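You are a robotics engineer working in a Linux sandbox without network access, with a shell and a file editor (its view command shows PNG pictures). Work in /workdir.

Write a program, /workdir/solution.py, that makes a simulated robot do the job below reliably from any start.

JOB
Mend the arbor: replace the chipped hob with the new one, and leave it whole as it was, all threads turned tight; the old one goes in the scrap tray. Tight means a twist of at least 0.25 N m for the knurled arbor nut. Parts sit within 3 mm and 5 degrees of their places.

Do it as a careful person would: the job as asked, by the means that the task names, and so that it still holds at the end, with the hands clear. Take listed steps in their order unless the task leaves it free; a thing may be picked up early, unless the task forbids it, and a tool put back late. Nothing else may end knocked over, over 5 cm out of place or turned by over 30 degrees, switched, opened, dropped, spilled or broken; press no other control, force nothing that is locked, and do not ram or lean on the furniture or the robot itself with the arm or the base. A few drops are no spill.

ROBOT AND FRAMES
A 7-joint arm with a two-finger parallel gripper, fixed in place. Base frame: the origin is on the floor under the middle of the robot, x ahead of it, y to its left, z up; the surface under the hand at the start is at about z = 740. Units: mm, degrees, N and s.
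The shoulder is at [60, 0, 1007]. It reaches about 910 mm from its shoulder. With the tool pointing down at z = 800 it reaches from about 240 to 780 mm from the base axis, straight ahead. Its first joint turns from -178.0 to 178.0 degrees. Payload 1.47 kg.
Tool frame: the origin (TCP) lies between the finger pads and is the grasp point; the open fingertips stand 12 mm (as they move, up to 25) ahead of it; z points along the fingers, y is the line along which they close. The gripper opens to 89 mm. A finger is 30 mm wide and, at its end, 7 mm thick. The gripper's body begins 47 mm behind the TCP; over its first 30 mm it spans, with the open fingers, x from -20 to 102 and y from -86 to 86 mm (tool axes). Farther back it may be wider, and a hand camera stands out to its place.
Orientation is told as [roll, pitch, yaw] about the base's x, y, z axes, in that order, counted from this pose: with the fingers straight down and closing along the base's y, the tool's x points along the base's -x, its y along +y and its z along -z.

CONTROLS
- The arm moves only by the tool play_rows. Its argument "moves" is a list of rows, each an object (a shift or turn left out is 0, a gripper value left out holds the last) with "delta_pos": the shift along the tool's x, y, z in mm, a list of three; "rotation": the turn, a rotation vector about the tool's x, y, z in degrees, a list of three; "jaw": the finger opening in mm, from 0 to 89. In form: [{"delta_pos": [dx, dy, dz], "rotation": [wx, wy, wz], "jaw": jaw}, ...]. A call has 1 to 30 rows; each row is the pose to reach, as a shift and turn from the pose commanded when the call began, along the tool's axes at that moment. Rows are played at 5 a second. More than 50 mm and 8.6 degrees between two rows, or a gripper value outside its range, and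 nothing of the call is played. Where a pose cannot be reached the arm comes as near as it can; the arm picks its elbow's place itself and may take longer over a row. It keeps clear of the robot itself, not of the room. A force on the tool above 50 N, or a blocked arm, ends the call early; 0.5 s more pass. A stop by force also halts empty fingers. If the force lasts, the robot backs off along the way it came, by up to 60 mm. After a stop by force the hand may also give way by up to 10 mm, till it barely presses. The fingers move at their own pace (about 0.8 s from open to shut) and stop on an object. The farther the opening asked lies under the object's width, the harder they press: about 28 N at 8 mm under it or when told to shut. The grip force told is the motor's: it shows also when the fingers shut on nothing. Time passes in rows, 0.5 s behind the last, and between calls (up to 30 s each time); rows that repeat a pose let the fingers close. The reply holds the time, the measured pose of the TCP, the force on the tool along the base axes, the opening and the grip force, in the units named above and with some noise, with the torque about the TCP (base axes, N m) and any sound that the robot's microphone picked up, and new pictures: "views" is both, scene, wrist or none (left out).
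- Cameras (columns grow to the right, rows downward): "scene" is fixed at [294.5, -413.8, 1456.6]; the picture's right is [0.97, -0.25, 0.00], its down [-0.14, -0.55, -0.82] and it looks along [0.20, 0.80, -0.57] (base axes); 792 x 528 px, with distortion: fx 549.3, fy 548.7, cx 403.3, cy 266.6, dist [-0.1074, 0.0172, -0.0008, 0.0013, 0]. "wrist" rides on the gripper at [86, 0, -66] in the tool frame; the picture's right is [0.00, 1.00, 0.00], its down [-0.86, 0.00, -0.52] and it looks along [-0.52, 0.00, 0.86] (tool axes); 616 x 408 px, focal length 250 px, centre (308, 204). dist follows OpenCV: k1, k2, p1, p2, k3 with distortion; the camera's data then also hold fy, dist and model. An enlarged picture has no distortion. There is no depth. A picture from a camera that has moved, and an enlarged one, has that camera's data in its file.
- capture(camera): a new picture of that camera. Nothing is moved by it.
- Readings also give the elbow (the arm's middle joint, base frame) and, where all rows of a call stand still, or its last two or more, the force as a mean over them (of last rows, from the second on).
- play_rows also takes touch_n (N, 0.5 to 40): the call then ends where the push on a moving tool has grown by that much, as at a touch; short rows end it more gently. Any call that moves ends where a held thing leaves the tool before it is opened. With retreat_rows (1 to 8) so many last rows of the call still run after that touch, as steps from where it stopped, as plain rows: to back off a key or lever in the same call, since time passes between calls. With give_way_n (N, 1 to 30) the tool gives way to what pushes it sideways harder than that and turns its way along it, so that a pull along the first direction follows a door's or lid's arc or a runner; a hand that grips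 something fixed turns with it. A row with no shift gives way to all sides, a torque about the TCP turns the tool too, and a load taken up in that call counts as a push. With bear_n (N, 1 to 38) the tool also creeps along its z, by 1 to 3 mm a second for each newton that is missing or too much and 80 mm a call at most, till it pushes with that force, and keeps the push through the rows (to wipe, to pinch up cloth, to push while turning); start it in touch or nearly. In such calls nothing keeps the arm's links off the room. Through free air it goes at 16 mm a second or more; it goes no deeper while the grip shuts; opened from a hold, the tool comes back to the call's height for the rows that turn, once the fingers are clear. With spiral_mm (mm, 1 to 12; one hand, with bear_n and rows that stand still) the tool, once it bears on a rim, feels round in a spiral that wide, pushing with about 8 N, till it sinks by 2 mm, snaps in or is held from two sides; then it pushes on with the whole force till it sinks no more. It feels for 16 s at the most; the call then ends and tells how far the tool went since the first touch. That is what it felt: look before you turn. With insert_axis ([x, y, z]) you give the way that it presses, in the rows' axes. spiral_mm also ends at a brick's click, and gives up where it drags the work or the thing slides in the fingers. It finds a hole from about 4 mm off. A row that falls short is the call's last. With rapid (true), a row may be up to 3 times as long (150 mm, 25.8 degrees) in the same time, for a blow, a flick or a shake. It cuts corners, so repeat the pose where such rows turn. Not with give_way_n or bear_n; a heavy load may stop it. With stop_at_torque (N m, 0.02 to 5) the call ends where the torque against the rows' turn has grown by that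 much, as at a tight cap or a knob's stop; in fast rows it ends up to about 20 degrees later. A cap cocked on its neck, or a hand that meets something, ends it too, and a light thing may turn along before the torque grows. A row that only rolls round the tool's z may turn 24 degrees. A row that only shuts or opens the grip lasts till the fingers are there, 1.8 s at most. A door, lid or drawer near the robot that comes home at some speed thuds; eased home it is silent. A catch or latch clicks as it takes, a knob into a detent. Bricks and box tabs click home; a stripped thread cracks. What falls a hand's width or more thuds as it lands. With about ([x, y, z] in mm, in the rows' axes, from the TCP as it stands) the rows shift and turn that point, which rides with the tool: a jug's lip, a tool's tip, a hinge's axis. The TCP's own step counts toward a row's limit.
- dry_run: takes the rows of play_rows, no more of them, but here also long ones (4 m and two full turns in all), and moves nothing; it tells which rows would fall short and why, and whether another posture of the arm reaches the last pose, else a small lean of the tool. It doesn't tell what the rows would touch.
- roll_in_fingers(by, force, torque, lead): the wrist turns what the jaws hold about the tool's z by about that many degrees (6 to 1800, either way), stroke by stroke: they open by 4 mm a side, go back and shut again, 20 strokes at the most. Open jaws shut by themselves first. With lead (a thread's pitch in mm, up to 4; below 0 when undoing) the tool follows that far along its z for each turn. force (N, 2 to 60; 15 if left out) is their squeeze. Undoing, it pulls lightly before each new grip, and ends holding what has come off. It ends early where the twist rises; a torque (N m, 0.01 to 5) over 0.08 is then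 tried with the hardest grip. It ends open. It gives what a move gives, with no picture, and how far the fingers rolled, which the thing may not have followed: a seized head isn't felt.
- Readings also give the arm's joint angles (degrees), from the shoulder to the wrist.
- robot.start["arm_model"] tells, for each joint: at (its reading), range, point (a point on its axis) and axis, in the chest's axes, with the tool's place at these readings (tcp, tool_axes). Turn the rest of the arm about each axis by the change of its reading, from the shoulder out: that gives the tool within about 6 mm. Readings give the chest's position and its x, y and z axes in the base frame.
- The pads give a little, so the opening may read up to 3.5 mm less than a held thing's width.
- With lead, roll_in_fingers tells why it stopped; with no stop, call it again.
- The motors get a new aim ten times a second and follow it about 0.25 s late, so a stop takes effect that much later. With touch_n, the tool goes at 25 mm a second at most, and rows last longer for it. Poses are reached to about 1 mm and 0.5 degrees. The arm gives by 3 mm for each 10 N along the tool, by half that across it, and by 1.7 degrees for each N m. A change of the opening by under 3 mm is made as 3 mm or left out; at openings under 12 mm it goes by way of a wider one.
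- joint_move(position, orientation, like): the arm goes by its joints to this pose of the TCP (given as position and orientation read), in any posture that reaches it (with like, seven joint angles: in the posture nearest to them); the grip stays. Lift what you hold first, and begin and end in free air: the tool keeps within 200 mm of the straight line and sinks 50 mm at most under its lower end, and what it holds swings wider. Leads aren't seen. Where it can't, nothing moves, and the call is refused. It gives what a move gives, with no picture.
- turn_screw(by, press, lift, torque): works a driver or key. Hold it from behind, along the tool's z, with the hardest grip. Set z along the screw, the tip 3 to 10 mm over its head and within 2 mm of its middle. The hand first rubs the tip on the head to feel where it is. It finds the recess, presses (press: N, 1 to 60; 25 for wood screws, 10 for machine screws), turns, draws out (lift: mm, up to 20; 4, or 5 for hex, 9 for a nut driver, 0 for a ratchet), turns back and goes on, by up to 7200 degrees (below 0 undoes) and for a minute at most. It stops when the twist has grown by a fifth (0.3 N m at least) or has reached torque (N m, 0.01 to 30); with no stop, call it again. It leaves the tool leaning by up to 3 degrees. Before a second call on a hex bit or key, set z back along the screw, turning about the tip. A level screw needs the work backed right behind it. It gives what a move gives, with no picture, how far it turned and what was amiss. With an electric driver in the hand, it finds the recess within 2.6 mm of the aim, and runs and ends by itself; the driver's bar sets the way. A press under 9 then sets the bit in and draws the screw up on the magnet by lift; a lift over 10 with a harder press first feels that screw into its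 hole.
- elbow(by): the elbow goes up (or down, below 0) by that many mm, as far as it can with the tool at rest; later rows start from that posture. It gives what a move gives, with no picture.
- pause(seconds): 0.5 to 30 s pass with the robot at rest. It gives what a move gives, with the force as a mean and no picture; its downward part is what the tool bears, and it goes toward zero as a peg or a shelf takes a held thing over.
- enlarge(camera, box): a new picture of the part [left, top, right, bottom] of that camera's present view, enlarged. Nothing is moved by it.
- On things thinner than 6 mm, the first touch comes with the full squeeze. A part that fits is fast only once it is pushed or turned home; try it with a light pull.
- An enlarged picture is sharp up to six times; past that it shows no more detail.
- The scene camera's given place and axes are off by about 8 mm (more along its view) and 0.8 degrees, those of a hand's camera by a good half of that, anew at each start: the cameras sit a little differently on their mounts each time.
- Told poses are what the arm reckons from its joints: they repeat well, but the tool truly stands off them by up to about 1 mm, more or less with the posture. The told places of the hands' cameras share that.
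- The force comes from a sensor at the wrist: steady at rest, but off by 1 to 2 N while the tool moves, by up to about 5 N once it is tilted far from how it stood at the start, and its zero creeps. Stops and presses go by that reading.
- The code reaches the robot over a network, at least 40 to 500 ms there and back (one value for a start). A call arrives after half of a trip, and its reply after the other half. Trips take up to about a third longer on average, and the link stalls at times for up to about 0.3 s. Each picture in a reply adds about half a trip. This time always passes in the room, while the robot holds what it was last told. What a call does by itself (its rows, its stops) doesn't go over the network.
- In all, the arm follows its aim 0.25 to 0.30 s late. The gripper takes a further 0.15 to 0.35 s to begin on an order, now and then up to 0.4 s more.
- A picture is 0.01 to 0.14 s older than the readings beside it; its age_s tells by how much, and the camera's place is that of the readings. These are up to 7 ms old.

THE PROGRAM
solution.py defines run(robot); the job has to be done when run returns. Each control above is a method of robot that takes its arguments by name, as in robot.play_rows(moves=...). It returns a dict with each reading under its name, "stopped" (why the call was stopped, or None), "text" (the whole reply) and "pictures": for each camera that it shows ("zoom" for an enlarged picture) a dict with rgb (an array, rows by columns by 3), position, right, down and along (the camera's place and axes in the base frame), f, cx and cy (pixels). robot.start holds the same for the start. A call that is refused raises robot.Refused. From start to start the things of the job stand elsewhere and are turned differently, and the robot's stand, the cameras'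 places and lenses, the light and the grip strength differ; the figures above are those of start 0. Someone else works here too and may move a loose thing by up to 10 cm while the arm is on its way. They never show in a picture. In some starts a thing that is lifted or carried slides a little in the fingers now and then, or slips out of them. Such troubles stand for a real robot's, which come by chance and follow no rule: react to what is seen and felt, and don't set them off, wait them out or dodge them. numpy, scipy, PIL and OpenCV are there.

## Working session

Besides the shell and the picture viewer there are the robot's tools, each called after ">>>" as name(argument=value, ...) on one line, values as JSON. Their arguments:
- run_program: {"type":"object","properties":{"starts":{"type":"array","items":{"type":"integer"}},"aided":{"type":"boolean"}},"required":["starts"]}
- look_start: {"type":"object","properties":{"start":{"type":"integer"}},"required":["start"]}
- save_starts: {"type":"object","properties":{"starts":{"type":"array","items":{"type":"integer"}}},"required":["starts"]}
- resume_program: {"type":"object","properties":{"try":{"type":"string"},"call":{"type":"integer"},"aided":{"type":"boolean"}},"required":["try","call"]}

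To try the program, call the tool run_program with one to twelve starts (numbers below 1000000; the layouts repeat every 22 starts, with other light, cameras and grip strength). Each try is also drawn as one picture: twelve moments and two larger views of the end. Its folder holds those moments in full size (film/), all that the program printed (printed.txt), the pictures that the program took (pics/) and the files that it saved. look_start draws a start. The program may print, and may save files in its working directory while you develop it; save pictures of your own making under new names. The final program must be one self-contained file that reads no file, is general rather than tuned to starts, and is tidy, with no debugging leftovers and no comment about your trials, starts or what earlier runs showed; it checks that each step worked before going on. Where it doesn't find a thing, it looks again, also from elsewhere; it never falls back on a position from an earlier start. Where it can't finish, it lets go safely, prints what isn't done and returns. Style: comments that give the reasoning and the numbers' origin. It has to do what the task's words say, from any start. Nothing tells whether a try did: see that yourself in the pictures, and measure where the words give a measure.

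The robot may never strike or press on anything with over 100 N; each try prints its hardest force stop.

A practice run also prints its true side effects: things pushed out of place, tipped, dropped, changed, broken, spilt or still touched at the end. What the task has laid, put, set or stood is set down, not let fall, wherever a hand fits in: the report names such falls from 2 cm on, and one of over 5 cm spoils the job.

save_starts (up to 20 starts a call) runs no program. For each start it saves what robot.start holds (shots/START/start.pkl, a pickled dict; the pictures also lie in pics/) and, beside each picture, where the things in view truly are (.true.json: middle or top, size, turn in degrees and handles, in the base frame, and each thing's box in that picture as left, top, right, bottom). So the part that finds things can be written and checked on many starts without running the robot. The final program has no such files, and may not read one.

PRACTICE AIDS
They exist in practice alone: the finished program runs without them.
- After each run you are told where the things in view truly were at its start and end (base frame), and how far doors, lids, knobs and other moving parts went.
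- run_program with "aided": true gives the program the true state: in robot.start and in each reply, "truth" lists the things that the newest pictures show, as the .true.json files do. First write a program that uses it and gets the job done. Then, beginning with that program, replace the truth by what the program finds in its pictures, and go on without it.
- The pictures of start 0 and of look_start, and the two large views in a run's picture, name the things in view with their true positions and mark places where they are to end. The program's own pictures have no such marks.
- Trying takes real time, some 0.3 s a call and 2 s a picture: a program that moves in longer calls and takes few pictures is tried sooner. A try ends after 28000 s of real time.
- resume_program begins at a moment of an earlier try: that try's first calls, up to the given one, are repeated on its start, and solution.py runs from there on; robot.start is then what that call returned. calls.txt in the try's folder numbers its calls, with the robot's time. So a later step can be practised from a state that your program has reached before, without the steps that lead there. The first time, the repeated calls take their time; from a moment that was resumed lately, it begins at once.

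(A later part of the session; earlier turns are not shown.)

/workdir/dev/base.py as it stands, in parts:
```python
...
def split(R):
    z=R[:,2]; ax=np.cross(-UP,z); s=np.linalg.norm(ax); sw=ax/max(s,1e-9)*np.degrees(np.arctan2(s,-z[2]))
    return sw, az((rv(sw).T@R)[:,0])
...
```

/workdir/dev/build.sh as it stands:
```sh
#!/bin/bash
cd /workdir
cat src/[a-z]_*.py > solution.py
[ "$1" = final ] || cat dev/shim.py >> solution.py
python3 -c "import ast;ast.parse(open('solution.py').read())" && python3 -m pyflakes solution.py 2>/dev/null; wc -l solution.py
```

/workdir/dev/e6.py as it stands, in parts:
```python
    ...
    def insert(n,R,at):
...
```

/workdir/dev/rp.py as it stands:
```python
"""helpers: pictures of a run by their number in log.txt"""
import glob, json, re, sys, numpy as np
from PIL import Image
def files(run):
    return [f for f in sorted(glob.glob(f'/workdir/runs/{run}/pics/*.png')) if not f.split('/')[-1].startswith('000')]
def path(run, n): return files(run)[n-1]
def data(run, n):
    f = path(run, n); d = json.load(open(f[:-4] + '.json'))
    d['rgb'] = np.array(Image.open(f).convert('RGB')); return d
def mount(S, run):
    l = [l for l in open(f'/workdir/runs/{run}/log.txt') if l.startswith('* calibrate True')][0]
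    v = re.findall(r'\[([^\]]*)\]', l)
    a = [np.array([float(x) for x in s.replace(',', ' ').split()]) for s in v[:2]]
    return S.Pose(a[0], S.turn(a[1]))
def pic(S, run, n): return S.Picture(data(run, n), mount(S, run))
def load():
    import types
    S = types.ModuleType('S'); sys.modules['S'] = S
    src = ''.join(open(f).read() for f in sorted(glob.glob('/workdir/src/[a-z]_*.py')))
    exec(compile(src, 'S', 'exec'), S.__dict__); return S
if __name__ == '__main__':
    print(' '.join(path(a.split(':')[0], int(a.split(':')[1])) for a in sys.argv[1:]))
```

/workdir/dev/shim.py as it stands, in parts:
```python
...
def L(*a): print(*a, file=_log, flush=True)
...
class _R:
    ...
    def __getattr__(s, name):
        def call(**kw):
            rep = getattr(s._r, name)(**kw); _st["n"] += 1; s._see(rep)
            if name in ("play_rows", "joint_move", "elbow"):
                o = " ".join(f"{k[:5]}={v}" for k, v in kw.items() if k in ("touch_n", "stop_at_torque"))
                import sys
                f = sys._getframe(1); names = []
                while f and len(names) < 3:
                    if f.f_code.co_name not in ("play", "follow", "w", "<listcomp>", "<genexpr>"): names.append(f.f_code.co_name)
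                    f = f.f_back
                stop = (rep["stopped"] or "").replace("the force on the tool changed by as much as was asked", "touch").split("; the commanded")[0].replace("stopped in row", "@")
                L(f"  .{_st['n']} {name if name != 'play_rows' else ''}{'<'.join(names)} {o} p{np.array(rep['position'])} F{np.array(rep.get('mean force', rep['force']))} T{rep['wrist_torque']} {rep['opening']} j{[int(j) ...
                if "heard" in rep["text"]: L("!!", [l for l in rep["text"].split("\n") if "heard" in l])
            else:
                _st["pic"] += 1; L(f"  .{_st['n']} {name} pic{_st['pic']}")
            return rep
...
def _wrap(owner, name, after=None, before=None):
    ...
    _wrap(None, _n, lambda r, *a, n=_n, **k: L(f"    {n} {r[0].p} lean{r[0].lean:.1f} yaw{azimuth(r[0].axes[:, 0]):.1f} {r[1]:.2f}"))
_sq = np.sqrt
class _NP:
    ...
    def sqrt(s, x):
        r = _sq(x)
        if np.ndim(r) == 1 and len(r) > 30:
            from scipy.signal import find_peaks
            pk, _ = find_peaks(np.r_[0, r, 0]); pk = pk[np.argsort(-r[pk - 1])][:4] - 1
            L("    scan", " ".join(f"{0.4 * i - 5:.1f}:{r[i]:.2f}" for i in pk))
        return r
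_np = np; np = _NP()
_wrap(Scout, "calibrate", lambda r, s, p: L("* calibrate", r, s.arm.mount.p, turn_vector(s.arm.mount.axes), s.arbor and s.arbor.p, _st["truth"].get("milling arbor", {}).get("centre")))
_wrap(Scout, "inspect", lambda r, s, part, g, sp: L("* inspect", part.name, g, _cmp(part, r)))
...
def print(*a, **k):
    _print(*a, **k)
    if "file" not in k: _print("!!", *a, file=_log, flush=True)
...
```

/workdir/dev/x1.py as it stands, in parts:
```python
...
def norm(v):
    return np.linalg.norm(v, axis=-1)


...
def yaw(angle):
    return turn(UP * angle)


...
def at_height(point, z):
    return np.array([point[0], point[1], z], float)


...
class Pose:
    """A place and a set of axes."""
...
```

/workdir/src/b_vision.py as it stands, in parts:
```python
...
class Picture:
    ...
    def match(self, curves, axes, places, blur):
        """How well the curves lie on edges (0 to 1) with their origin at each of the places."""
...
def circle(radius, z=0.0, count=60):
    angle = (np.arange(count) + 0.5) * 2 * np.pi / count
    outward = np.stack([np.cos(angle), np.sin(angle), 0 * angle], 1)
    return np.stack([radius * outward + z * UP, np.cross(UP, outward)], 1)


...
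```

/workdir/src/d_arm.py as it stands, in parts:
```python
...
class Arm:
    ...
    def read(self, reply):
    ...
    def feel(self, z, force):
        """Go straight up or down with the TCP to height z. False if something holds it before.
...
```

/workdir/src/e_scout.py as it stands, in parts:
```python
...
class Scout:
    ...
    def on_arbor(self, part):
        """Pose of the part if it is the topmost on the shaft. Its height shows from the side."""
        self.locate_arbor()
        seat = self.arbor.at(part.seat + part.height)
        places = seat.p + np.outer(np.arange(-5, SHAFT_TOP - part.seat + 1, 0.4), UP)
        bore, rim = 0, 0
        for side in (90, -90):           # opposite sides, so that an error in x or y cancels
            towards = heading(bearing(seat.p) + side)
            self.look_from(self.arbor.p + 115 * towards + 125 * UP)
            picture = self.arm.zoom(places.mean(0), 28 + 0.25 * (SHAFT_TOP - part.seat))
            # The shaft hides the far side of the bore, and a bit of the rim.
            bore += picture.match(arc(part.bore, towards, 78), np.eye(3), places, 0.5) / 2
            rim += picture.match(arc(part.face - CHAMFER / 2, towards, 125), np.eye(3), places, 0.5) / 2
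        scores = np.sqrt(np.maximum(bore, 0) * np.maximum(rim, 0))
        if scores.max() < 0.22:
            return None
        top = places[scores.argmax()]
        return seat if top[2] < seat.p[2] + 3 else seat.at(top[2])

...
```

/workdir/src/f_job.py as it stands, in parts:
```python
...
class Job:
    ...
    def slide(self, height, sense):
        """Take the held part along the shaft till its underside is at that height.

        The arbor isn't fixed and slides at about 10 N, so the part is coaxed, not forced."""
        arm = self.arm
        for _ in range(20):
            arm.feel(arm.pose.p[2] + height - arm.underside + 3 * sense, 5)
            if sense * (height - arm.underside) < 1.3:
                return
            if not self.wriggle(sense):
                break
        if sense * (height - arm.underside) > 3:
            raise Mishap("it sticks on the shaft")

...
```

```bash
cd /workdir; grep -h -A1 " scan" runs/013*/log.txt | grep -v '^--' | paste - - | awk '{print $8,$9,$2,$3}' | sort | paste - - - -; for r in runs/013*; do echo $r; grep "roll<screw_on<refit  p" $r/log.txt | sed 's/.*T\[[^,]*,[^,]*, \([^]]*\)\].*/\1/' | tr '\n' ' '; echo; grep "load nut" $r/log.txt | tail -1 | cut -c1-140; done;  grep -n "missed it" -A60 runs/013_start6/log.txt | grep "^[0-9]*-\*" | cut -c1-200
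```

```text
423.2 910. 0.2:0.57 16.6:0.07	bush p[ -0.6:0.52 -5.0:0.13	bush p[354.8 -1.0:0.45 -5.0:0.14	bush p[354.9 -0.6:0.50 -5.0:0.12
bush p[478.9 -0.2:0.46 17.4:0.09	bush p[478.9 0.2:0.44 17.8:0.09	bush p[532.5 -0.6:0.42 29.4:0.06	bush p[532.8 -0.6:0.46 30.2:0.08
bush p[614.9 -1.0:0.48 13.0:0.09	bush p[615. -0.6:0.51 13.4:0.09	chipped hob -0.2:0.42 -5.0:0.18	chipped hob -0.6:0.42 -5.0:0.16
chipped hob 0.2:0.35 77.8:0.12	chipped hob 0.6:0.35 77.8:0.14	chipped hob 1.4:0.34 14.6:0.11	long ring -1.4:0.38 2.6:0.21
long ring -1.8:0.35 2.2:0.20	long ring -1.8:0.38 2.2:0.30	long ring -1.8:0.40 2.6:0.27	long ring -1.8:0.42 3.4:0.22
long ring -1.8:0.43 2.2:0.29	long ring -2.2:0.38 4.2:0.21	long ring -2.2:0.48 2.2:0.29	long ring -2.6:0.39 2.6:0.24
long ring -2.6:0.41 2.6:0.26	medium ring -0.6:0.37 1.4:0.25	medium ring -0.6:0.38 1.8:0.23	medium ring -1.0:0.37 1.4:0.30
medium ring -1.0:0.40 1.0:0.27	medium ring -1.0:0.44 1.4:0.28	medium ring -1.4:0.26 1.4:0.25	medium ring -1.4:0.40 1.4:0.27
medium ring 0.6:0.29 -2.2:0.19	medium ring 1.0:0.25 11.0:0.13	new hob -0.6:0.37 77.4:0.13	new hob -1.0:0.32 77.8:0.14
new hob -1.0:0.34 77.8:0.16	new hob -1.0:0.35 77.8:0.08	new hob -1.4:0.35 12.6:0.11	p[566.9 423.2 -0.2:0.58 16.6:0.07
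ring p[566.8 -1.0:0.35 1.4:0.28	ring p[614.9 -1.8:0.25 1.4:0.24		
runs/013_start0
0.37 0.39 0.35 0.28 0.23 0.19 0.04 0.14 0.4 0.41 0.56 
* load nut shift [ 0.1 -0.2 -0.1] turn [ 0.  0. -0.] p[614.9 317.9 975.2] lean 0.1 err[-0.1 -0.1 -0.8] yaw147.9 tilt 0
runs/013_start15

* load nut shift [-0.2  0.  -0.3] turn [-0.  0.  0.] p[ 400.9 -376.7  964.1] lean 0.1 err[-0.1  1.3 -0.9] yaw173.1 tilt 0
runs/013_start17
0.17 0.08 0.07 0.35 0.42 0.47 
* load nut shift [-0.2  0.   0.2] turn [-0.  0. -0.] p[567.5 422.6 975.9] lean 0.1 err[-0.5  0.6 -0.1] yaw133.9 tilt 0
runs/013_start3
0.28 0.23 0.17 0.1 0.24 0.46 
* load nut shift [-0.3 -0.1 -0.5] turn [0. 0. 0.] p[478.5 272.5 975.3] lean 0.1 err[-0.4 -0.5 -0.7] yaw122.0 tilt 0
runs/013_start6
0.36 0.31 0.25 0.21 0.15 0.05 0.33 0.44 
* load nut shift [ 0.2 -0.2 -0.4] turn [-0. -0. -0.] p[532.9 406.6 975.9] lean 0.1 err[-0.1  0.6 -0.1] yaw84.3 tilt 0
runs/013_start9
0.26 0.18 0.12 0.07 0.36 0.33 0.33 0.43 
* load nut shift [ 0.1 -0.1 -0.2] turn [-0.  0. -0.] p[354.8 371.9 975.6] lean 0.1 err[-0.2 -0.1 -0.4] yaw138.1 tilt 0
341-* inspect new hob [233.5 443.9 780. ] truth ([194.0, 490.0, 760.0], 42.0, 0)
354-* inspect new hob [192. 490. 786.] p[193.8 490.6 779.5] lean 0.0 err[-0.2  0.6 -0.5] yaw-0.6 tilt 0
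355-* grip new hob [array([ 74.5, 505.6, 772.9,  30.2, -37.3,  38.9]), array([ 41. , 623.1, 977.3, -47.4,  -7.6, -80.8])] 25.2
356-* grip new hob [array([ 40.7, 620. , 977.3,  -7.1, -47.5,  -8.5])] 10.3
357-* grip new hob [array([ 74.7, 508.5, 774.5,   0. ,  -0. ,  74.7]), array([ 49.9, 459.9, 775. ,   0. ,  -0. , -36. ])] 2.7
375-* load new hob shift [ 0.1  0.1 -0.4] turn [-0.  -0.   2.2] p[193.1 490.1 854.8] lean 0.5 err[-0.8 -0.1 -0.2] yaw-2.8 tilt 1
380-* spot new hob [356. 352. 740.]
```

```bash
cd /workdir; cat > dev/t_arb.py <<'EOF'
import sys, re, glob; sys.path.insert(0,'/workdir/dev')
import rp, numpy as np
S = rp.load()
order=[S.NEW_HOB,S.LONG_RING,S.BUSH,S.MEDIUM_RING]
P = {p.name:p for p in (S.MEDIUM_RING,S.BUSH,S.LONG_RING,S.OLD_HOB,S.NEW_HOB)}
cases=[]
for run in sorted(glob.glob('/workdir/runs/013*')):
    run=run.split('/')[-1]; arbor=None; pics=[]
    for l in open(f'/workdir/runs/{run}/log.txt'):
        if l.startswith('* arbor'):
            v=l.split(']')[0].split('[')[1].split(); arbor=S.Pose([float(x) for x in v], S.yaw(float(l.split(']')[1].split()[0]))); pics=[]
        m=re.search(r'enlarge pic(\d+)',l)
        if m: pics.append(int(m.group(1)))
        if l.startswith('* on_arbor'):
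            name=[n for n in P if n in l][0]
            cases.append((run,[rp.pic(S,run,n) for n in pics],P[name],arbor))
def arc(r,z,t,h):
    c=S.circle(r,z,120); return c[c[:,0]@t>r*np.cos(np.radians(h))]
def scan(pics,part,arbor,var,blur):
    zs=np.arange(-5,S.SHAFT_TOP-part.seat+1,0.4); places=np.array([S.at_height(arbor.p,z+part.seat+part.height) for z in zs])
    bore=rim=0
    for pic in pics:
        e=(pic.camera.p-arbor.p)*S.FLAT; e/=S.norm(e)
        B={0:[(part.bore,-.3)],1:[(part.bore+.6,0)],2:[(part.bore+.6,0),(11,0)],3:[(11,0)]}[var[0]]
        R={0:[(part.face-.3,-.3)],1:[(part.face-.6,0)],2:[(part.face-.6,0),(part.face,-.6)]}[var[1]]
        bore+=pic.match(np.concatenate([arc(r,z,e,78) for r,z in B]),np.eye(3),places,blur)/2
        rim+=pic.match(np.concatenate([arc(r,z,e,125) for r,z in R]),np.eye(3),places,blur)/2
    sc=np.sqrt(np.maximum(bore,0)*np.maximum(rim,0)); return zs[sc.argmax()],sc.max()
for blur in (0.3,0.5,0.8):
  for var in ((0,0),(1,1),(2,2),(3,1),(3,2),(1,2)):
    T={};F={}
    for run,pics,part,arbor in cases:
        T.setdefault(part.name,[]).append(scan(pics,part,arbor,var,blur))
        i=0 if part.teeth else order.index(part)
        if i<3: F.setdefault(order[i+1].name,[]).append(scan(pics,order[i+1],arbor,var,blur)[1])
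    print(blur,var,' | '.join(f"{n[:6]} z{np.min(v,0)[0]:.1f}..{np.max(v,0)[0]:.1f} s{np.min(v,0)[1]:.2f}"+(f" f{max(F[n]):.2f}" if n in F else '') for n,v in T.items()))
EOF
python3 dev/t_arb.py
```

```text
0.3 (0, 0) medium z-1.8..0.2 s0.24 f0.18 | bush z-1.4..0.2 s0.39 f0.10 | long r z-3.0..0.6 s0.35 f0.13 | chippe z-2.2..0.6 s0.34 | new ho z-1.8..-1.0 s0.37
0.3 (1, 1) medium z-1.4..1.0 s0.21 f0.14 | bush z-1.0..0.6 s0.26 f0.10 | long r z-1.8..1.4 s0.28 f0.11 | chippe z-3.8..1.0 s0.24 | new ho z-0.6..0.2 s0.29
0.3 (2, 2) medium z-1.0..1.0 s0.26 f0.15 | bush z-1.0..0.2 s0.34 f0.08 | long r z-2.2..0.6 s0.32 f0.11 | chippe z-1.4..0.6 s0.29 | new ho z-1.0..-0.6 s0.33
0.3 (3, 1) medium z-2.6..-0.2 s0.25 f0.18 | bush z-1.8..-0.2 s0.36 f0.10 | long r z-3.8..1.4 s0.31 f0.13 | chippe z-3.4..-0.6 s0.31 | new ho z-3.0..-1.8 s0.35
0.3 (3, 2) medium z-1.8..1.0 s0.27 f0.18 | bush z-1.4..0.6 s0.38 f0.09 | long r z-3.4..0.6 s0.32 f0.13 | chippe z-1.8..-1.0 s0.33 | new ho z-1.4..-1.4 s0.37
0.3 (1, 2) medium z-1.4..1.0 s0.26 f0.15 | bush z-1.0..0.6 s0.32 f0.08 | long r z-2.2..0.2 s0.35 f0.11 | chippe z-0.6..1.4 s0.27 | new ho z-0.2..0.2 s0.31
0.5 (0, 0) medium z-1.4..1.4 s0.23 f0.21 | bush z-1.0..0.2 s0.43 f0.11 | long r z-3.0..-1.4 s0.36 f0.15 | chippe z-2.2..1.0 s0.35 | new ho z-2.2..-0.6 s0.32
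0.5 (1, 1) medium z-1.4..1.0 s0.18 f0.16 | bush z-1.0..0.6 s0.31 f0.11 | long r z-2.2..-0.6 s0.33 f0.10 | chippe z-3.8..0.6 s0.23 | new ho z-1.8..0.2 s0.26
0.5 (2, 2) medium z-1.4..1.0 s0.22 f0.18 | bush z-1.0..0.2 s0.39 f0.10 | long r z-2.6..-1.0 s0.34 f0.11 | chippe z-0.6..1.0 s0.30 | new ho z-1.0..-0.6 s0.30
0.5 (3, 1) medium z-2.6..0.6 s0.23 f0.21 | bush z-1.8..-0.2 s0.39 f0.12 | long r z-3.8..-1.8 s0.31 f0.14 | chippe z-3.4..0.2 s0.33 | new ho z-2.6..-1.4 s0.32
0.5 (3, 2) medium z-1.8..1.0 s0.26 f0.22 | bush z-1.4..0.6 s0.42 f0.09 | long r z-3.4..-1.8 s0.33 f0.13 | chippe z-1.0..0.6 s0.34 | new ho z-1.4..-1.0 s0.33
0.5 (1, 2) medium z-1.4..1.0 s0.21 f0.17 | bush z-0.6..0.6 s0.36 f0.10 | long r z-2.2..-0.6 s0.37 f0.11 | chippe z-0.2..1.4 s0.28 | new ho z-0.6..-0.2 s0.28
0.8 (0, 0) medium z-1.8..1.8 s0.20 f0.24 | bush z-1.0..0.6 s0.43 f0.15 | long r z-3.0..-1.4 s0.36 f0.13 | chippe z-0.2..1.4 s0.28 | new ho z-1.4..0.2 s0.26
0.8 (1, 1) medium z-1.8..2.2 s0.14 f0.19 | bush z-0.6..0.6 s0.35 f0.15 | long r z-2.6..-1.4 s0.36 f0.10 | chippe z-0.6..1.0 s0.23 | new ho z-1.0..1.0 s0.22
0.8 (2, 2) medium z-1.8..1.4 s0.20 f0.22 | bush z-0.6..0.6 s0.41 f0.13 | long r z-3.0..-1.4 s0.35 f0.11 | chippe z-0.2..1.4 s0.27 | new ho z-0.6..0.2 s0.24
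0.8 (3, 1) medium z-2.2..1.4 s0.18 f0.24 | bush z-1.4..0.2 s0.41 f0.16 | long r z-3.8..-2.2 s0.34 f0.13 | chippe z-1.0..0.6 s0.27 | new ho z-2.2..-0.6 s0.25
0.8 (3, 2) medium z-2.2..2.2 s0.20 f0.24 | bush z-1.0..1.0 s0.43 f0.14 | long r z-3.4..-1.8 s0.34 f0.12 | chippe z-0.2..1.0 s0.29 | new ho z-1.0..-0.2 s0.25
0.8 (1, 2) medium z-1.8..2.2 s0.17 f0.20 | bush z-0.6..0.6 s0.38 f0.14 | long r z-2.2..-1.0 s0.38 f0.12 | chippe z0.6..1.8 s0.26 | new ho z-0.2..0.6 s0.23
```

```bash
cd /workdir; python3 - <<'EOF'
s=open('dev/t_arb.py').read()
s=s.replace("sc=np.sqrt(np.maximum(bore,0)*np.maximum(rim,0));","sc=np.maximum(bore,0)**var[2]*np.maximum(rim,0)**(1-var[2]);")
s=s.replace("(0.3,0.5,0.8)","(0.2,0.3,0.45)").replace("((0,0),(1,1),(2,2),(3,1),(3,2),(1,2))","((2,2,0),(2,0,0),(2,2,.25),(3,2,.25),(0,2,.25),(0,2,.5))")
open('dev/t_arb.py','w').write(s)
EOF
python3 dev/t_arb.py
```

```text
0.2 (2, 2, 0) medium z-1.4..1.0 s0.31 f0.12 | bush z-1.4..0.2 s0.33 f0.07 | long r z-2.6..0.6 s0.26 f0.09 | chippe z-4.2..-1.4 s0.29 | new ho z-3.8..-1.4 s0.28
0.2 (2, 0, 0) medium z-1.4..0.2 s0.32 f0.12 | bush z-1.4..0.2 s0.35 f0.08 | long r z-3.0..0.2 s0.30 f0.11 | chippe z-3.0..-2.2 s0.31 | new ho z-4.2..-2.2 s0.33
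0.2 (2, 2, 0.25) medium z-1.4..1.0 s0.29 f0.11 | bush z-1.4..0.2 s0.32 f0.05 | long r z-1.8..0.6 s0.28 f0.09 | chippe z-1.8..-1.4 s0.27 | new ho z-1.8..-1.0 s0.29
0.2 (3, 2, 0.25) medium z-1.0..0.2 s0.27 f0.12 | bush z-1.4..0.2 s0.33 f0.05 | long r z-2.2..0.6 s0.29 f0.08 | chippe z-1.8..-1.4 s0.29 | new ho z-1.8..-1.8 s0.31
0.2 (0, 2, 0.25) medium z-1.4..1.0 s0.27 f0.11 | bush z-1.4..0.2 s0.34 f0.05 | long r z-2.2..0.6 s0.27 f0.08 | chippe z-1.8..-1.4 s0.29 | new ho z-1.8..-1.0 s0.31
0.2 (0, 2, 0.5) medium z-1.8..0.6 s0.25 f0.17 | bush z-1.4..0.2 s0.35 f0.09 | long r z-2.6..0.6 s0.31 f0.12 | chippe z-1.8..-1.0 s0.29 | new ho z-1.4..-1.0 s0.35
0.3 (2, 2, 0) medium z-1.0..1.0 s0.30 f0.12 | bush z-1.4..-0.2 s0.36 f0.07 | long r z-2.6..0.6 s0.30 f0.11 | chippe z-3.8..-1.4 s0.29 | new ho z-3.8..-1.0 s0.27
0.3 (2, 0, 0) medium z-1.4..0.2 s0.34 f0.11 | bush z-1.4..0.2 s0.39 f0.07 | long r z-3.0..0.2 s0.34 f0.11 | chippe z-3.0..-0.6 s0.32 | new ho z-4.6..-2.2 s0.32
0.3 (2, 2, 0.25) medium z-1.0..1.0 s0.28 f0.11 | bush z-1.4..0.2 s0.35 f0.05 | long r z-2.2..0.6 s0.32 f0.10 | chippe z-1.8..-1.0 s0.28 | new ho z-1.4..-1.0 s0.30
0.3 (3, 2, 0.25) medium z-1.8..0.2 s0.28 f0.13 | bush z-1.4..0.2 s0.37 f0.05 | long r z-2.2..0.2 s0.32 f0.09 | chippe z-1.8..-1.4 s0.31 | new ho z-1.8..-1.4 s0.32
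0.3 (0, 2, 0.25) medium z-1.4..0.6 s0.28 f0.11 | bush z-1.4..0.2 s0.37 f0.05 | long r z-2.2..0.6 s0.30 f0.09 | chippe z-1.8..-1.0 s0.29 | new ho z-1.8..-1.0 s0.31
0.3 (0, 2, 0.5) medium z-1.8..1.0 s0.24 f0.17 | bush z-1.4..0.2 s0.38 f0.09 | long r z-2.6..0.6 s0.33 f0.14 | chippe z-1.4..0.6 s0.31 | new ho z-1.0..-1.0 s0.36
0.45 (2, 2, 0) medium z-1.0..-0.2 s0.32 f0.13 | bush z-1.4..-0.2 s0.43 f0.07 | long r z-2.2..-0.2 s0.32 f0.11 | chippe z-1.8..-1.0 s0.25 | new ho z-3.8..-1.0 s0.23
0.45 (2, 0, 0) medium z-1.0..0.6 s0.34 f0.13 | bush z-1.4..0.2 s0.47 f0.07 | long r z-2.6..0.2 s0.34 f0.11 | chippe z-3.0..-0.6 s0.29 | new ho z-4.6..-1.0 s0.26
0.45 (2, 2, 0.25) medium z-1.0..1.0 s0.27 f0.12 | bush z-1.0..-0.2 s0.40 f0.06 | long r z-2.2..-0.6 s0.33 f0.09 | chippe z-1.4..-0.6 s0.25 | new ho z-1.8..-0.6 s0.26
0.45 (3, 2, 0.25) medium z-1.8..0.2 s0.26 f0.13 | bush z-1.4..0.2 s0.42 f0.06 | long r z-2.6..-0.6 s0.31 f0.09 | chippe z-1.8..-0.6 s0.28 | new ho z-2.2..-1.0 s0.28
0.45 (0, 2, 0.25) medium z-1.8..0.6 s0.25 f0.12 | bush z-1.0..0.2 s0.41 f0.06 | long r z-2.6..-1.0 s0.33 f0.09 | chippe z-1.4..-0.6 s0.26 | new ho z-1.8..-1.0 s0.28
0.45 (0, 2, 0.5) medium z-1.4..1.4 s0.23 f0.19 | bush z-1.0..0.2 s0.40 f0.09 | long r z-3.0..-1.4 s0.34 f0.13 | chippe z-1.4..0.6 s0.32 | new ho z-1.0..-1.0 s0.33
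```

```bash
cd /workdir; python3 - <<'EOF'
s=open('src/e_scout.py').read()
s=s.replace("np.eye(3), places, 0.5) / 2","np.eye(3), places, 0.3) / 2")
s=s.replace("scores = np.sqrt(np.maximum(bore, 0) * np.maximum(rim, 0))","scores = np.maximum(bore, 0) ** 0.25 * np.maximum(rim, 0) ** 0.75")
s=s.replace("if scores.max() < 0.22:","if scores.max() < 0.19:")
open('src/e_scout.py','w').write(s)
s=open('src/f_job.py').read()
s=s.replace("""            arm.feel(arm.pose.p[2] + height - arm.underside + 3 * sense, 5)""","""            # Going up, the hand first takes over the part's weight, 4 N at most.
            arm.feel(arm.pose.p[2] + height - arm.underside + 3 * sense, 8 if sense > 0 else 5)""")
open('src/f_job.py','w').write(s)
s=open('dev/shim.py').read()
a=s.index("_sq = np.sqrt"); b=s.index('_wrap(Scout, "calibrate"')
s=s[:a]+s[b:]
s=s.replace('''                if "heard" in rep["text"]: L("!!", [l for l in rep["text"].split("\\n") if "heard" in l])''','''                odd = [k for k in rep if k not in _st.setdefault("keys", set(rep) | {"mean force"})]
                if odd or any(w in rep["text"] for w in ("heard", "thud", "sound", "click", "crack", "microphone")): L("!! TEXT", odd, [l[:200] for l in rep["text"].split("\\n") if not l.startswith(("truth", "joint", "elbow", "chest", "time", "position", "orient", "force", "wrist", "opening", "grasp"))][:4])''')
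open('dev/shim.py','w').write(s)
EOF
dev/build.sh
```

```text
1368 solution.py
```

>>> run_program(starts=[1,2,4,5,7,8,10,11,12,13,14,15], aided=true)

```text
start 1: the program ran to its end; ended at 501 s after 314 calls; force stops 0; side effects: none; picture: runs/014_start1/film.png
truly, at the start (base frame, mm): milling arbor middle [617.0, -236.0, 838.0], turned -81.0 degrees; short spacing ring middle [618.0, -236.0, 812.0], turned -171.0 degrees; hob middle [629.0, -46.0, 772.0], turned -33.0 degrees; long spacing ring middle [618.0, -236.0, 869.0], turned -171.0 degrees; running bush middle [618.0, -236.0, 895.0], turned -171.0 degrees; medium spacing ring middle [618.0, -236.0, 918.0], turned -171.0 degrees; knurled arbor nut middle [617.0, -236.0, 936.0], turned -81.0 degrees; chipped hob middle [617.0, -236.0, 838.0], turned -171.0 degrees; scrap tray top [564.0, -451.0, 744.0], turned -104.0 degrees
truly, at the end (base frame, mm): milling arbor middle [617.0, -236.0, 838.0], turned -81.0 degrees; short spacing ring middle [618.0, -236.0, 812.0], turned -171.0 degrees; hob middle [617.0, -236.0, 838.0], turned -172.0 degrees; long spacing ring middle [493.0, -379.0, 751.0], turned 160.0 degrees; running bush middle [425.0, -51.0, 755.0], turned -157.0 degrees; medium spacing ring middle [445.0, -420.0, 748.0], turned 162.0 degrees; knurled arbor nut middle [472.0, -119.0, 750.0], turned -98.0 degrees; chipped hob middle [562.0, -444.0, 764.0], turned 174.0 degrees; scrap tray top [564.0, -451.0, 744.0], turned -104.0 degrees; arbor parts board middle [638.0, 21.0, 746.0], turned -100.0 degrees
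long ring: it slipped out of the fingers; looking again
Stopped: the long ring was not found.
Not done: refit the long ring, refit the bush, refit the medium ring, refit the nut

start 2: the program ran to its end; ended at 766 s after 446 calls; force stops 0; side effects: none; picture: runs/014_start2/film.png
truly, at the start (base frame, mm): milling arbor middle [378.0, -574.0, 838.0], turned -140.0 degrees; short spacing ring middle [379.0, -575.0, 812.0], turned 130.0 degrees; hob middle [308.0, -418.0, 760.0], turned -166.0 degrees; long spacing ring middle [379.0, -575.0, 869.0], turned 130.0 degrees; running bush middle [379.0, -575.0, 895.0], turned 130.0 degrees; medium spacing ring middle [379.0, -575.0, 918.0], turned 130.0 degrees; knurled arbor nut middle [378.0, -574.0, 936.0], turned -140.0 degrees; chipped hob middle [378.0, -574.0, 838.0], turned 130.0 degrees; scrap tray top [241.0, -726.0, 744.0], turned -150.0 degrees
truly, at the end (base frame, mm): milling arbor middle [379.0, -575.0, 838.0], turned -140.0 degrees; short spacing ring middle [379.0, -575.0, 812.0], turned 129.0 degrees; hob middle [379.0, -575.0, 838.0], turned 129.0 degrees; long spacing ring middle [379.0, -575.0, 869.0], turned 130.0 degrees; running bush middle [379.0, -575.0, 895.0], turned 129.0 degrees; medium spacing ring middle [379.0, -575.0, 918.0], turned 128.0 degrees; knurled arbor nut middle [379.0, -575.0, 936.0], turned -166.0 degrees; chipped hob middle [241.0, -729.0, 764.0], turned 96.0 degrees; scrap tray top [241.0, -726.0, 744.0], turned -150.0 degrees; urethane spring middle [144.0, -550.0, 770.0], turned -143.0 degrees; arbor parts board middle [534.0, -310.0, 746.0], turned -140.0 degrees
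The arbor is whole again with the new hob, and the old one is in the scrap tray.

start 4: the program ran to its end; ended at 762 s after 467 calls; force stops 0; side effects: none; picture: runs/014_start4/film.png
truly, at the start (base frame, mm): milling arbor middle [696.0, -94.0, 838.0], turned -135.0 degrees; short spacing ring middle [696.0, -94.0, 812.0], turned 135.0 degrees; hob middle [650.0, 108.0, 772.0], turned 87.0 degrees; long spacing ring middle [696.0, -94.0, 869.0], turned 135.0 degrees; running bush middle [696.0, -94.0, 895.0], turned 135.0 degrees; medium spacing ring middle [696.0, -94.0, 918.0], turned 135.0 degrees; knurled arbor nut middle [696.0, -94.0, 936.0], turned -135.0 degrees; chipped hob middle [696.0, -94.0, 838.0], turned 135.0 degrees; scrap tray top [664.0, -322.0, 744.0], turned -96.0 degrees
truly, at the end (base frame, mm): milling arbor middle [696.0, -94.0, 838.0], turned -135.0 degrees; short spacing ring middle [696.0, -94.0, 812.0], turned 135.0 degrees; hob middle [696.0, -94.0, 838.0], turned 135.0 degrees; long spacing ring middle [696.0, -94.0, 869.0], turned 134.0 degrees; running bush middle [696.0, -94.0, 895.0], turned 134.0 degrees; medium spacing ring middle [696.0, -94.0, 918.0], turned 135.0 degrees; knurled arbor nut middle [696.0, -94.0, 936.0], turned 173.0 degrees; chipped hob middle [667.0, -318.0, 764.0], turned 114.0 degrees; scrap tray top [664.0, -322.0, 744.0], turned -96.0 degrees; urethane spring middle [522.0, -216.0, 770.0], turned -104.0 degrees; arbor parts board middle [680.0, 163.0, 746.0], turned -100.0 degrees
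The arbor is whole again with the new hob, and the old one is in the scrap tray.

start 5: the program ran to its end; ended at 730 s after 467 calls; force stops 0; side effects: none; picture: runs/014_start5/film.png
truly, at the start (base frame, mm): milling arbor middle [660.0, -98.0, 838.0], turned -105.0 degrees; short spacing ring middle [660.0, -98.0, 812.0], turned 165.0 degrees; hob middle [729.0, 100.0, 772.0], turned 147.0 degrees; long spacing ring middle [660.0, -98.0, 869.0], turned 165.0 degrees; running bush middle [660.0, -98.0, 895.0], turned 165.0 degrees; medium spacing ring middle [660.0, -98.0, 918.0], turned 165.0 degrees; knurled arbor nut middle [660.0, -98.0, 936.0], turned -105.0 degrees; chipped hob middle [660.0, -98.0, 838.0], turned 165.0 degrees; scrap tray top [780.0, -340.0, 744.0], turned -83.0 degrees
truly, at the end (base frame, mm): milling arbor middle [660.0, -98.0, 838.0], turned -105.0 degrees; short spacing ring middle [660.0, -98.0, 812.0], turned 165.0 degrees; hob middle [660.0, -98.0, 838.0], turned 163.0 degrees; long spacing ring middle [660.0, -98.0, 869.0], turned 165.0 degrees; running bush middle [660.0, -98.0, 895.0], turned 165.0 degrees; medium spacing ring middle [660.0, -98.0, 918.0], turned 165.0 degrees; knurled arbor nut middle [660.0, -98.0, 936.0], turned -174.0 degrees; chipped hob middle [776.0, -341.0, 764.0], turned 156.0 degrees; urethane spring middle [597.0, -239.0, 770.0], turned -100.0 degrees
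nut: the fingers missed it; looking again
The arbor is whole again with the new hob, and the old one is in the scrap tray.

start 7: the program ran to its end; ended at 787 s after 521 calls; force stops 0; side effects: none; picture: runs/014_start7/film.png
truly, at the start (base frame, mm): milling arbor middle [398.0, 374.0, 838.0], turned -70.0 degrees; short spacing ring middle [398.0, 374.0, 812.0], turned -160.0 degrees; hob middle [367.0, 600.0, 772.0], turned 113.0 degrees; long spacing ring middle [398.0, 374.0, 869.0], turned -160.0 degrees; running bush middle [398.0, 374.0, 895.0], turned -160.0 degrees; medium spacing ring middle [398.0, 374.0, 918.0], turned -160.0 degrees; knurled arbor nut middle [398.0, 374.0, 936.0], turned -70.0 degrees; chipped hob middle [398.0, 374.0, 838.0], turned -160.0 degrees; scrap tray top [681.0, 363.0, 744.0], turned -32.0 degrees
truly, at the end (base frame, mm): milling arbor middle [398.0, 374.0, 838.0], turned -70.0 degrees; short spacing ring middle [398.0, 374.0, 812.0], turned -160.0 degrees; hob middle [398.0, 374.0, 838.0], turned -161.0 degrees; long spacing ring middle [399.0, 374.0, 869.0], turned -161.0 degrees; running bush middle [399.0, 374.0, 895.0], turned -161.0 degrees; medium spacing ring middle [399.0, 374.0, 918.0], turned -159.0 degrees; knurled arbor nut middle [398.0, 374.0, 936.0], turned -119.0 degrees; chipped hob middle [680.0, 359.0, 764.0], turned 175.0 degrees; scrap tray top [681.0, 363.0, 744.0], turned -32.0 degrees; urethane spring middle [494.0, 252.0, 770.0], turned -58.0 degrees; arbor parts board middle [333.0, 643.0, 746.0], turned -43.0 degrees
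The arbor is whole again with the new hob, and the old one is in the scrap tray.

start 8: the program ran to its end; ended at 738 s after 444 calls; force stops 0; side effects: none; picture: runs/014_start8/film.png
truly, at the start (base frame, mm): milling arbor middle [631.0, 274.0, 838.0], turned -79.0 degrees; short spacing ring middle [631.0, 274.0, 812.0], turned -169.0 degrees; hob middle [488.0, 474.0, 772.0], turned -167.0 degrees; long spacing ring middle [631.0, 274.0, 869.0], turned -169.0 degrees; running bush middle [631.0, 274.0, 895.0], turned -169.0 degrees; medium spacing ring middle [631.0, 274.0, 918.0], turned -169.0 degrees; knurled arbor nut middle [631.0, 274.0, 936.0], turned -79.0 degrees; chipped hob middle [631.0, 274.0, 838.0], turned -169.0 degrees; scrap tray top [652.0, 74.0, 744.0], turned -91.0 degrees; urethane spring middle [475.0, 123.0, 770.0], turned -97.0 degrees
truly, at the end (base frame, mm): milling arbor middle [631.0, 274.0, 838.0], turned -79.0 degrees; short spacing ring middle [631.0, 274.0, 812.0], turned -169.0 degrees; hob middle [631.0, 274.0, 838.0], turned -169.0 degrees; long spacing ring middle [631.0, 274.0, 869.0], turned -169.0 degrees; running bush middle [631.0, 274.0, 895.0], turned -169.0 degrees; medium spacing ring middle [631.0, 274.0, 918.0], turned -167.0 degrees; knurled arbor nut middle [631.0, 274.0, 936.0], turned -143.0 degrees; chipped hob middle [651.0, 79.0, 764.0], turned -174.0 degrees; scrap tray top [652.0, 74.0, 744.0], turned -91.0 degrees; urethane spring middle [475.0, 123.0, 770.0], turned -97.0 degrees; scrap tray middle [652.0, 74.0, 755.0], turned -91.0 degrees
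The arbor is whole again with the new hob, and the old one is in the scrap tray.

start 10: the program ran to its end; ended at 669 s after 468 calls; force stops 0; side effects: none; picture: runs/014_start10/film.png
truly, at the start (base frame, mm): milling arbor middle [609.0, 66.0, 838.0], turned -95.0 degrees; short spacing ring middle [609.0, 66.0, 812.0], turned 175.0 degrees; hob middle [654.0, 380.0, 772.0], turned 118.0 degrees; long spacing ring middle [609.0, 66.0, 869.0], turned 175.0 degrees; running bush middle [609.0, 66.0, 895.0], turned 175.0 degrees; medium spacing ring middle [609.0, 66.0, 918.0], turned 175.0 degrees; knurled arbor nut middle [609.0, 66.0, 936.0], turned -95.0 degrees; chipped hob middle [609.0, 66.0, 838.0], turned 175.0 degrees; scrap tray top [702.0, -142.0, 744.0], turned -83.0 degrees
truly, at the end (base frame, mm): milling arbor middle [609.0, 66.0, 838.0], turned -95.0 degrees; short spacing ring middle [609.0, 66.0, 812.0], turned 175.0 degrees; hob middle [609.0, 66.0, 838.0], turned 174.0 degrees; long spacing ring middle [609.0, 66.0, 869.0], turned 175.0 degrees; running bush middle [609.0, 66.0, 895.0], turned 175.0 degrees; medium spacing ring middle [609.0, 66.0, 918.0], turned 175.0 degrees; knurled arbor nut middle [609.0, 66.0, 936.0], turned -146.0 degrees; chipped hob middle [702.0, -134.0, 764.0], turned 167.0 degrees; scrap tray top [702.0, -142.0, 744.0], turned -83.0 degrees; urethane spring middle [516.0, -84.0, 770.0], turned -108.0 degrees; scrap tray middle [702.0, -142.0, 755.0], turned -83.0 degrees; arbor parts board middle [708.0, 325.0, 746.0], turned -95.0 degrees
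long ring: it slipped out of the fingers; looking again
bush: the fingers missed it; looking again
The arbor is whole again with the new hob, and the old one is in the scrap tray.

start 11: the program ran to its end; ended at 387 s after 246 calls; force stops 0; side effects: none; picture: runs/014_start11/film.png
truly, at the start (base frame, mm): milling arbor middle [523.0, 416.0, 838.0], turned -15.0 degrees; short spacing ring middle [523.0, 416.0, 812.0], turned -105.0 degrees; hob middle [319.0, 552.0, 772.0], turned 171.0 degrees; long spacing ring middle [523.0, 416.0, 869.0], turned -105.0 degrees; running bush middle [523.0, 416.0, 895.0], turned -105.0 degrees; medium spacing ring middle [523.0, 416.0, 918.0], turned -105.0 degrees; knurled arbor nut middle [523.0, 416.0, 936.0], turned -15.0 degrees; chipped hob middle [523.0, 416.0, 838.0], turned -105.0 degrees; scrap tray top [704.0, 289.0, 744.0], turned -48.0 degrees
truly, at the end (base frame, mm): milling arbor middle [523.0, 416.0, 838.0], turned -15.0 degrees; short spacing ring middle [523.0, 417.0, 812.0], turned -105.0 degrees; hob middle [319.0, 552.0, 772.0], turned 171.0 degrees; long spacing ring middle [585.0, 157.0, 751.0], turned -126.0 degrees; running bush middle [457.0, 169.0, 755.0], turned -120.0 degrees; medium spacing ring middle [586.0, 241.0, 748.0], turned -120.0 degrees; knurled arbor nut middle [437.0, 253.0, 750.0], turned -68.0 degrees; chipped hob middle [700.0, 293.0, 764.0], turned -121.0 degrees; scrap tray top [704.0, 289.0, 744.0], turned -48.0 degrees
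Stopped: the new hob was not found.
Not done: refit the new hob, refit the long ring, refit the bush, refit the medium ring, refit the nut

start 12: the program ran to its end; ended at 433 s after 276 calls; force stops 0; side effects: none; picture: runs/014_start12/film.png
truly, at the start (base frame, mm): milling arbor middle [541.0, 239.0, 838.0], turned -105.0 degrees; short spacing ring middle [541.0, 238.0, 812.0], turned 165.0 degrees; hob middle [580.0, 504.0, 772.0], turned -145.0 degrees; long spacing ring middle [541.0, 239.0, 869.0], turned 165.0 degrees; running bush middle [541.0, 239.0, 895.0], turned 165.0 degrees; medium spacing ring middle [541.0, 239.0, 918.0], turned 165.0 degrees; knurled arbor nut middle [541.0, 239.0, 936.0], turned -105.0 degrees; chipped hob middle [541.0, 239.0, 838.0], turned 165.0 degrees; scrap tray top [572.0, 2.0, 744.0], turned -97.0 degrees
truly, at the end (base frame, mm): milling arbor middle [541.0, 238.0, 838.0], turned -105.0 degrees; short spacing ring middle [541.0, 238.0, 812.0], turned 165.0 degrees; hob middle [580.0, 504.0, 772.0], turned -145.0 degrees; long spacing ring middle [447.0, -52.0, 751.0], turned 125.0 degrees; running bush middle [344.0, 436.0, 755.0], turned -7.0 degrees; medium spacing ring middle [456.0, 32.0, 748.0], turned 121.0 degrees; knurled arbor nut middle [428.0, 416.0, 750.0], turned -139.0 degrees; chipped hob middle [571.0, 2.0, 764.0], turned 144.0 degrees; scrap tray top [572.0, 2.0, 744.0], turned -97.0 degrees; urethane spring middle [434.0, 103.0, 770.0], turned -105.0 degrees; scrap tray middle [572.0, 2.0, 755.0], turned -97.0 degrees
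truly, parts that move: brown postal box left side turns from 90 (shut) to 0 (open) degrees: 0 at the start, 0 to 0 on the way, 0 at the end; brown postal box left front ear turns from 90 (shut) to 0 (open) degrees: 0 at the start, 0 to 0 on the way, 0 at the end
bush: it slipped out of the fingers; looking again
Stopped: the new hob was not found.
Not done: refit the new hob, refit the long ring, refit the bush, refit the medium ring, refit the nut

start 13: the program ran to its end; ended at 840 s after 496 calls; force stops 0; side effects: none; picture: runs/014_start13/film.png
truly, at the start (base frame, mm): milling arbor middle [534.0, 43.0, 838.0], turned -85.0 degrees; short spacing ring middle [535.0, 43.0, 812.0], turned -175.0 degrees; hob middle [482.0, 206.0, 772.0], turned 76.0 degrees; long spacing ring middle [535.0, 43.0, 869.0], turned -175.0 degrees; running bush middle [535.0, 43.0, 895.0], turned -175.0 degrees; medium spacing ring middle [535.0, 43.0, 918.0], turned -175.0 degrees; knurled arbor nut middle [534.0, 43.0, 936.0], turned -85.0 degrees; chipped hob middle [534.0, 43.0, 838.0], turned -175.0 degrees; scrap tray top [616.0, -140.0, 744.0], turned -73.0 degrees; urethane spring middle [449.0, -119.0, 770.0], turned -97.0 degrees
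truly, at the end (base frame, mm): milling arbor middle [534.0, 43.0, 838.0], turned -85.0 degrees; short spacing ring middle [535.0, 43.0, 812.0], turned -175.0 degrees; hob middle [535.0, 43.0, 838.0], turned -176.0 degrees; long spacing ring middle [534.0, 43.0, 869.0], turned -175.0 degrees; running bush middle [535.0, 43.0, 895.0], turned -176.0 degrees; medium spacing ring middle [535.0, 43.0, 918.0], turned -174.0 degrees; knurled arbor nut middle [534.0, 43.0, 936.0], turned -140.0 degrees; chipped hob middle [620.0, -139.0, 764.0], turned 168.0 degrees; scrap tray top [616.0, -140.0, 744.0], turned -73.0 degrees; urethane spring middle [449.0, -119.0, 770.0], turned -97.0 degrees; arbor parts board middle [582.0, 300.0, 746.0], turned -91.0 degrees; scrap tray middle [616.0, -140.0, 755.0], turned -73.0 degrees; arbor leaflet middle [880.0, 52.0, 873.0], turned -82.0 degrees
truly, parts that move: brown postal box left back ear turns from 90 (shut) to 0 (open) degrees: 0 at the start, 0 to 0 on the way, 0 at the end; brown postal box left side turns from 90 (shut) to 0 (open) degrees: 0 at the start, 0 to 0 on the way, 0 at the end; brown postal box left lid wing turns from 90 (shut) to 0 (open) degrees: 0 at the start, 0 to 0 on the way, 0 at the end; brown postal box left front ear turns from 90 (shut) to 0 (open) degrees: 0 at the start, 0 to 0 on the way, 0 at the end
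The arbor is whole again with the new hob, and the old one is in the scrap tray.

start 14: the program ran to its end; ended at 655 s after 424 calls; force stops 0; side effects: none; picture: runs/014_start14/film.png
truly, at the start (base frame, mm): milling arbor middle [460.0, 448.0, 838.0], turned -109.0 degrees; short spacing ring middle [460.0, 448.0, 812.0], turned 161.0 degrees; hob middle [304.0, 589.0, 772.0], turned -75.0 degrees; long spacing ring middle [460.0, 448.0, 869.0], turned 161.0 degrees; running bush middle [460.0, 448.0, 895.0], turned 161.0 degrees; medium spacing ring middle [460.0, 448.0, 918.0], turned 161.0 degrees; knurled arbor nut middle [460.0, 448.0, 936.0], turned -109.0 degrees; chipped hob middle [460.0, 448.0, 838.0], turned 161.0 degrees; scrap tray top [730.0, 358.0, 744.0], turned -52.0 degrees
truly, at the end (base frame, mm): milling arbor middle [460.0, 448.0, 838.0], turned -109.0 degrees; short spacing ring middle [460.0, 448.0, 812.0], turned 161.0 degrees; hob middle [460.0, 448.0, 838.0], turned 161.0 degrees; long spacing ring middle [460.0, 448.0, 869.0], turned 161.0 degrees; running bush middle [460.0, 448.0, 895.0], turned 162.0 degrees; medium spacing ring middle [460.0, 448.0, 918.0], turned 163.0 degrees; knurled arbor nut middle [460.0, 448.0, 936.0], turned -159.0 degrees; chipped hob middle [724.0, 361.0, 764.0], turned 134.0 degrees; scrap tray top [730.0, 358.0, 744.0], turned -52.0 degrees; urethane spring middle [540.0, 308.0, 770.0], turned -59.0 degrees
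truly, parts that move: brown postal box left side turns from 90 (shut) to 0 (open) degrees: 0 at the start, 0 to 0 on the way, 0 at the end; brown postal box left front ear turns from 90 (shut) to 0 (open) degrees: 0 at the start, 0 to 0 on the way, 0 at the end
The arbor is whole again with the new hob, and the old one is in the scrap tray.

start 15: the program ran to its end; ended at 751 s after 504 calls; force stops 0; side effects: none; picture: runs/014_start15/film.png
truly, at the start (base frame, mm): milling arbor middle [401.0, -378.0, 838.0], turned -178.0 degrees; short spacing ring middle [401.0, -378.0, 812.0], turned 92.0 degrees; hob middle [524.0, -221.0, 767.0], turned 44.0 degrees; long spacing ring middle [401.0, -378.0, 869.0], turned 92.0 degrees; running bush middle [401.0, -378.0, 895.0], turned 92.0 degrees; medium spacing ring middle [401.0, -378.0, 918.0], turned 92.0 degrees; knurled arbor nut middle [401.0, -378.0, 936.0], turned -178.0 degrees; chipped hob middle [401.0, -378.0, 838.0], turned 92.0 degrees; scrap tray top [342.0, -655.0, 744.0], turned -123.0 degrees; urethane spring middle [297.0, -488.0, 770.0], turned -143.0 degrees
truly, at the end (base frame, mm): milling arbor middle [401.0, -378.0, 838.0], turned -178.0 degrees; short spacing ring middle [401.0, -378.0, 812.0], turned 93.0 degrees; hob middle [401.0, -377.0, 838.0], turned 91.0 degrees; long spacing ring middle [401.0, -378.0, 869.0], turned 92.0 degrees; running bush middle [401.0, -378.0, 895.0], turned 92.0 degrees; medium spacing ring middle [401.0, -378.0, 918.0], turned 93.0 degrees; knurled arbor nut middle [401.0, -378.0, 936.0], turned 132.0 degrees; chipped hob middle [339.0, -650.0, 764.0], turned 79.0 degrees; scrap tray top [342.0, -655.0, 744.0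], turned -123.0 degrees; urethane spring middle [297.0, -488.0, 770.0], turned -143.0 degrees; arbor parts board middle [685.0, -277.0, 746.0], turned -135.0 degrees
medium ring: it slipped out of the fingers; looking again
medium ring: something is in the fingers' way; looking again
The arbor is whole again with the new hob, and the old one is in the scrap tray.
```

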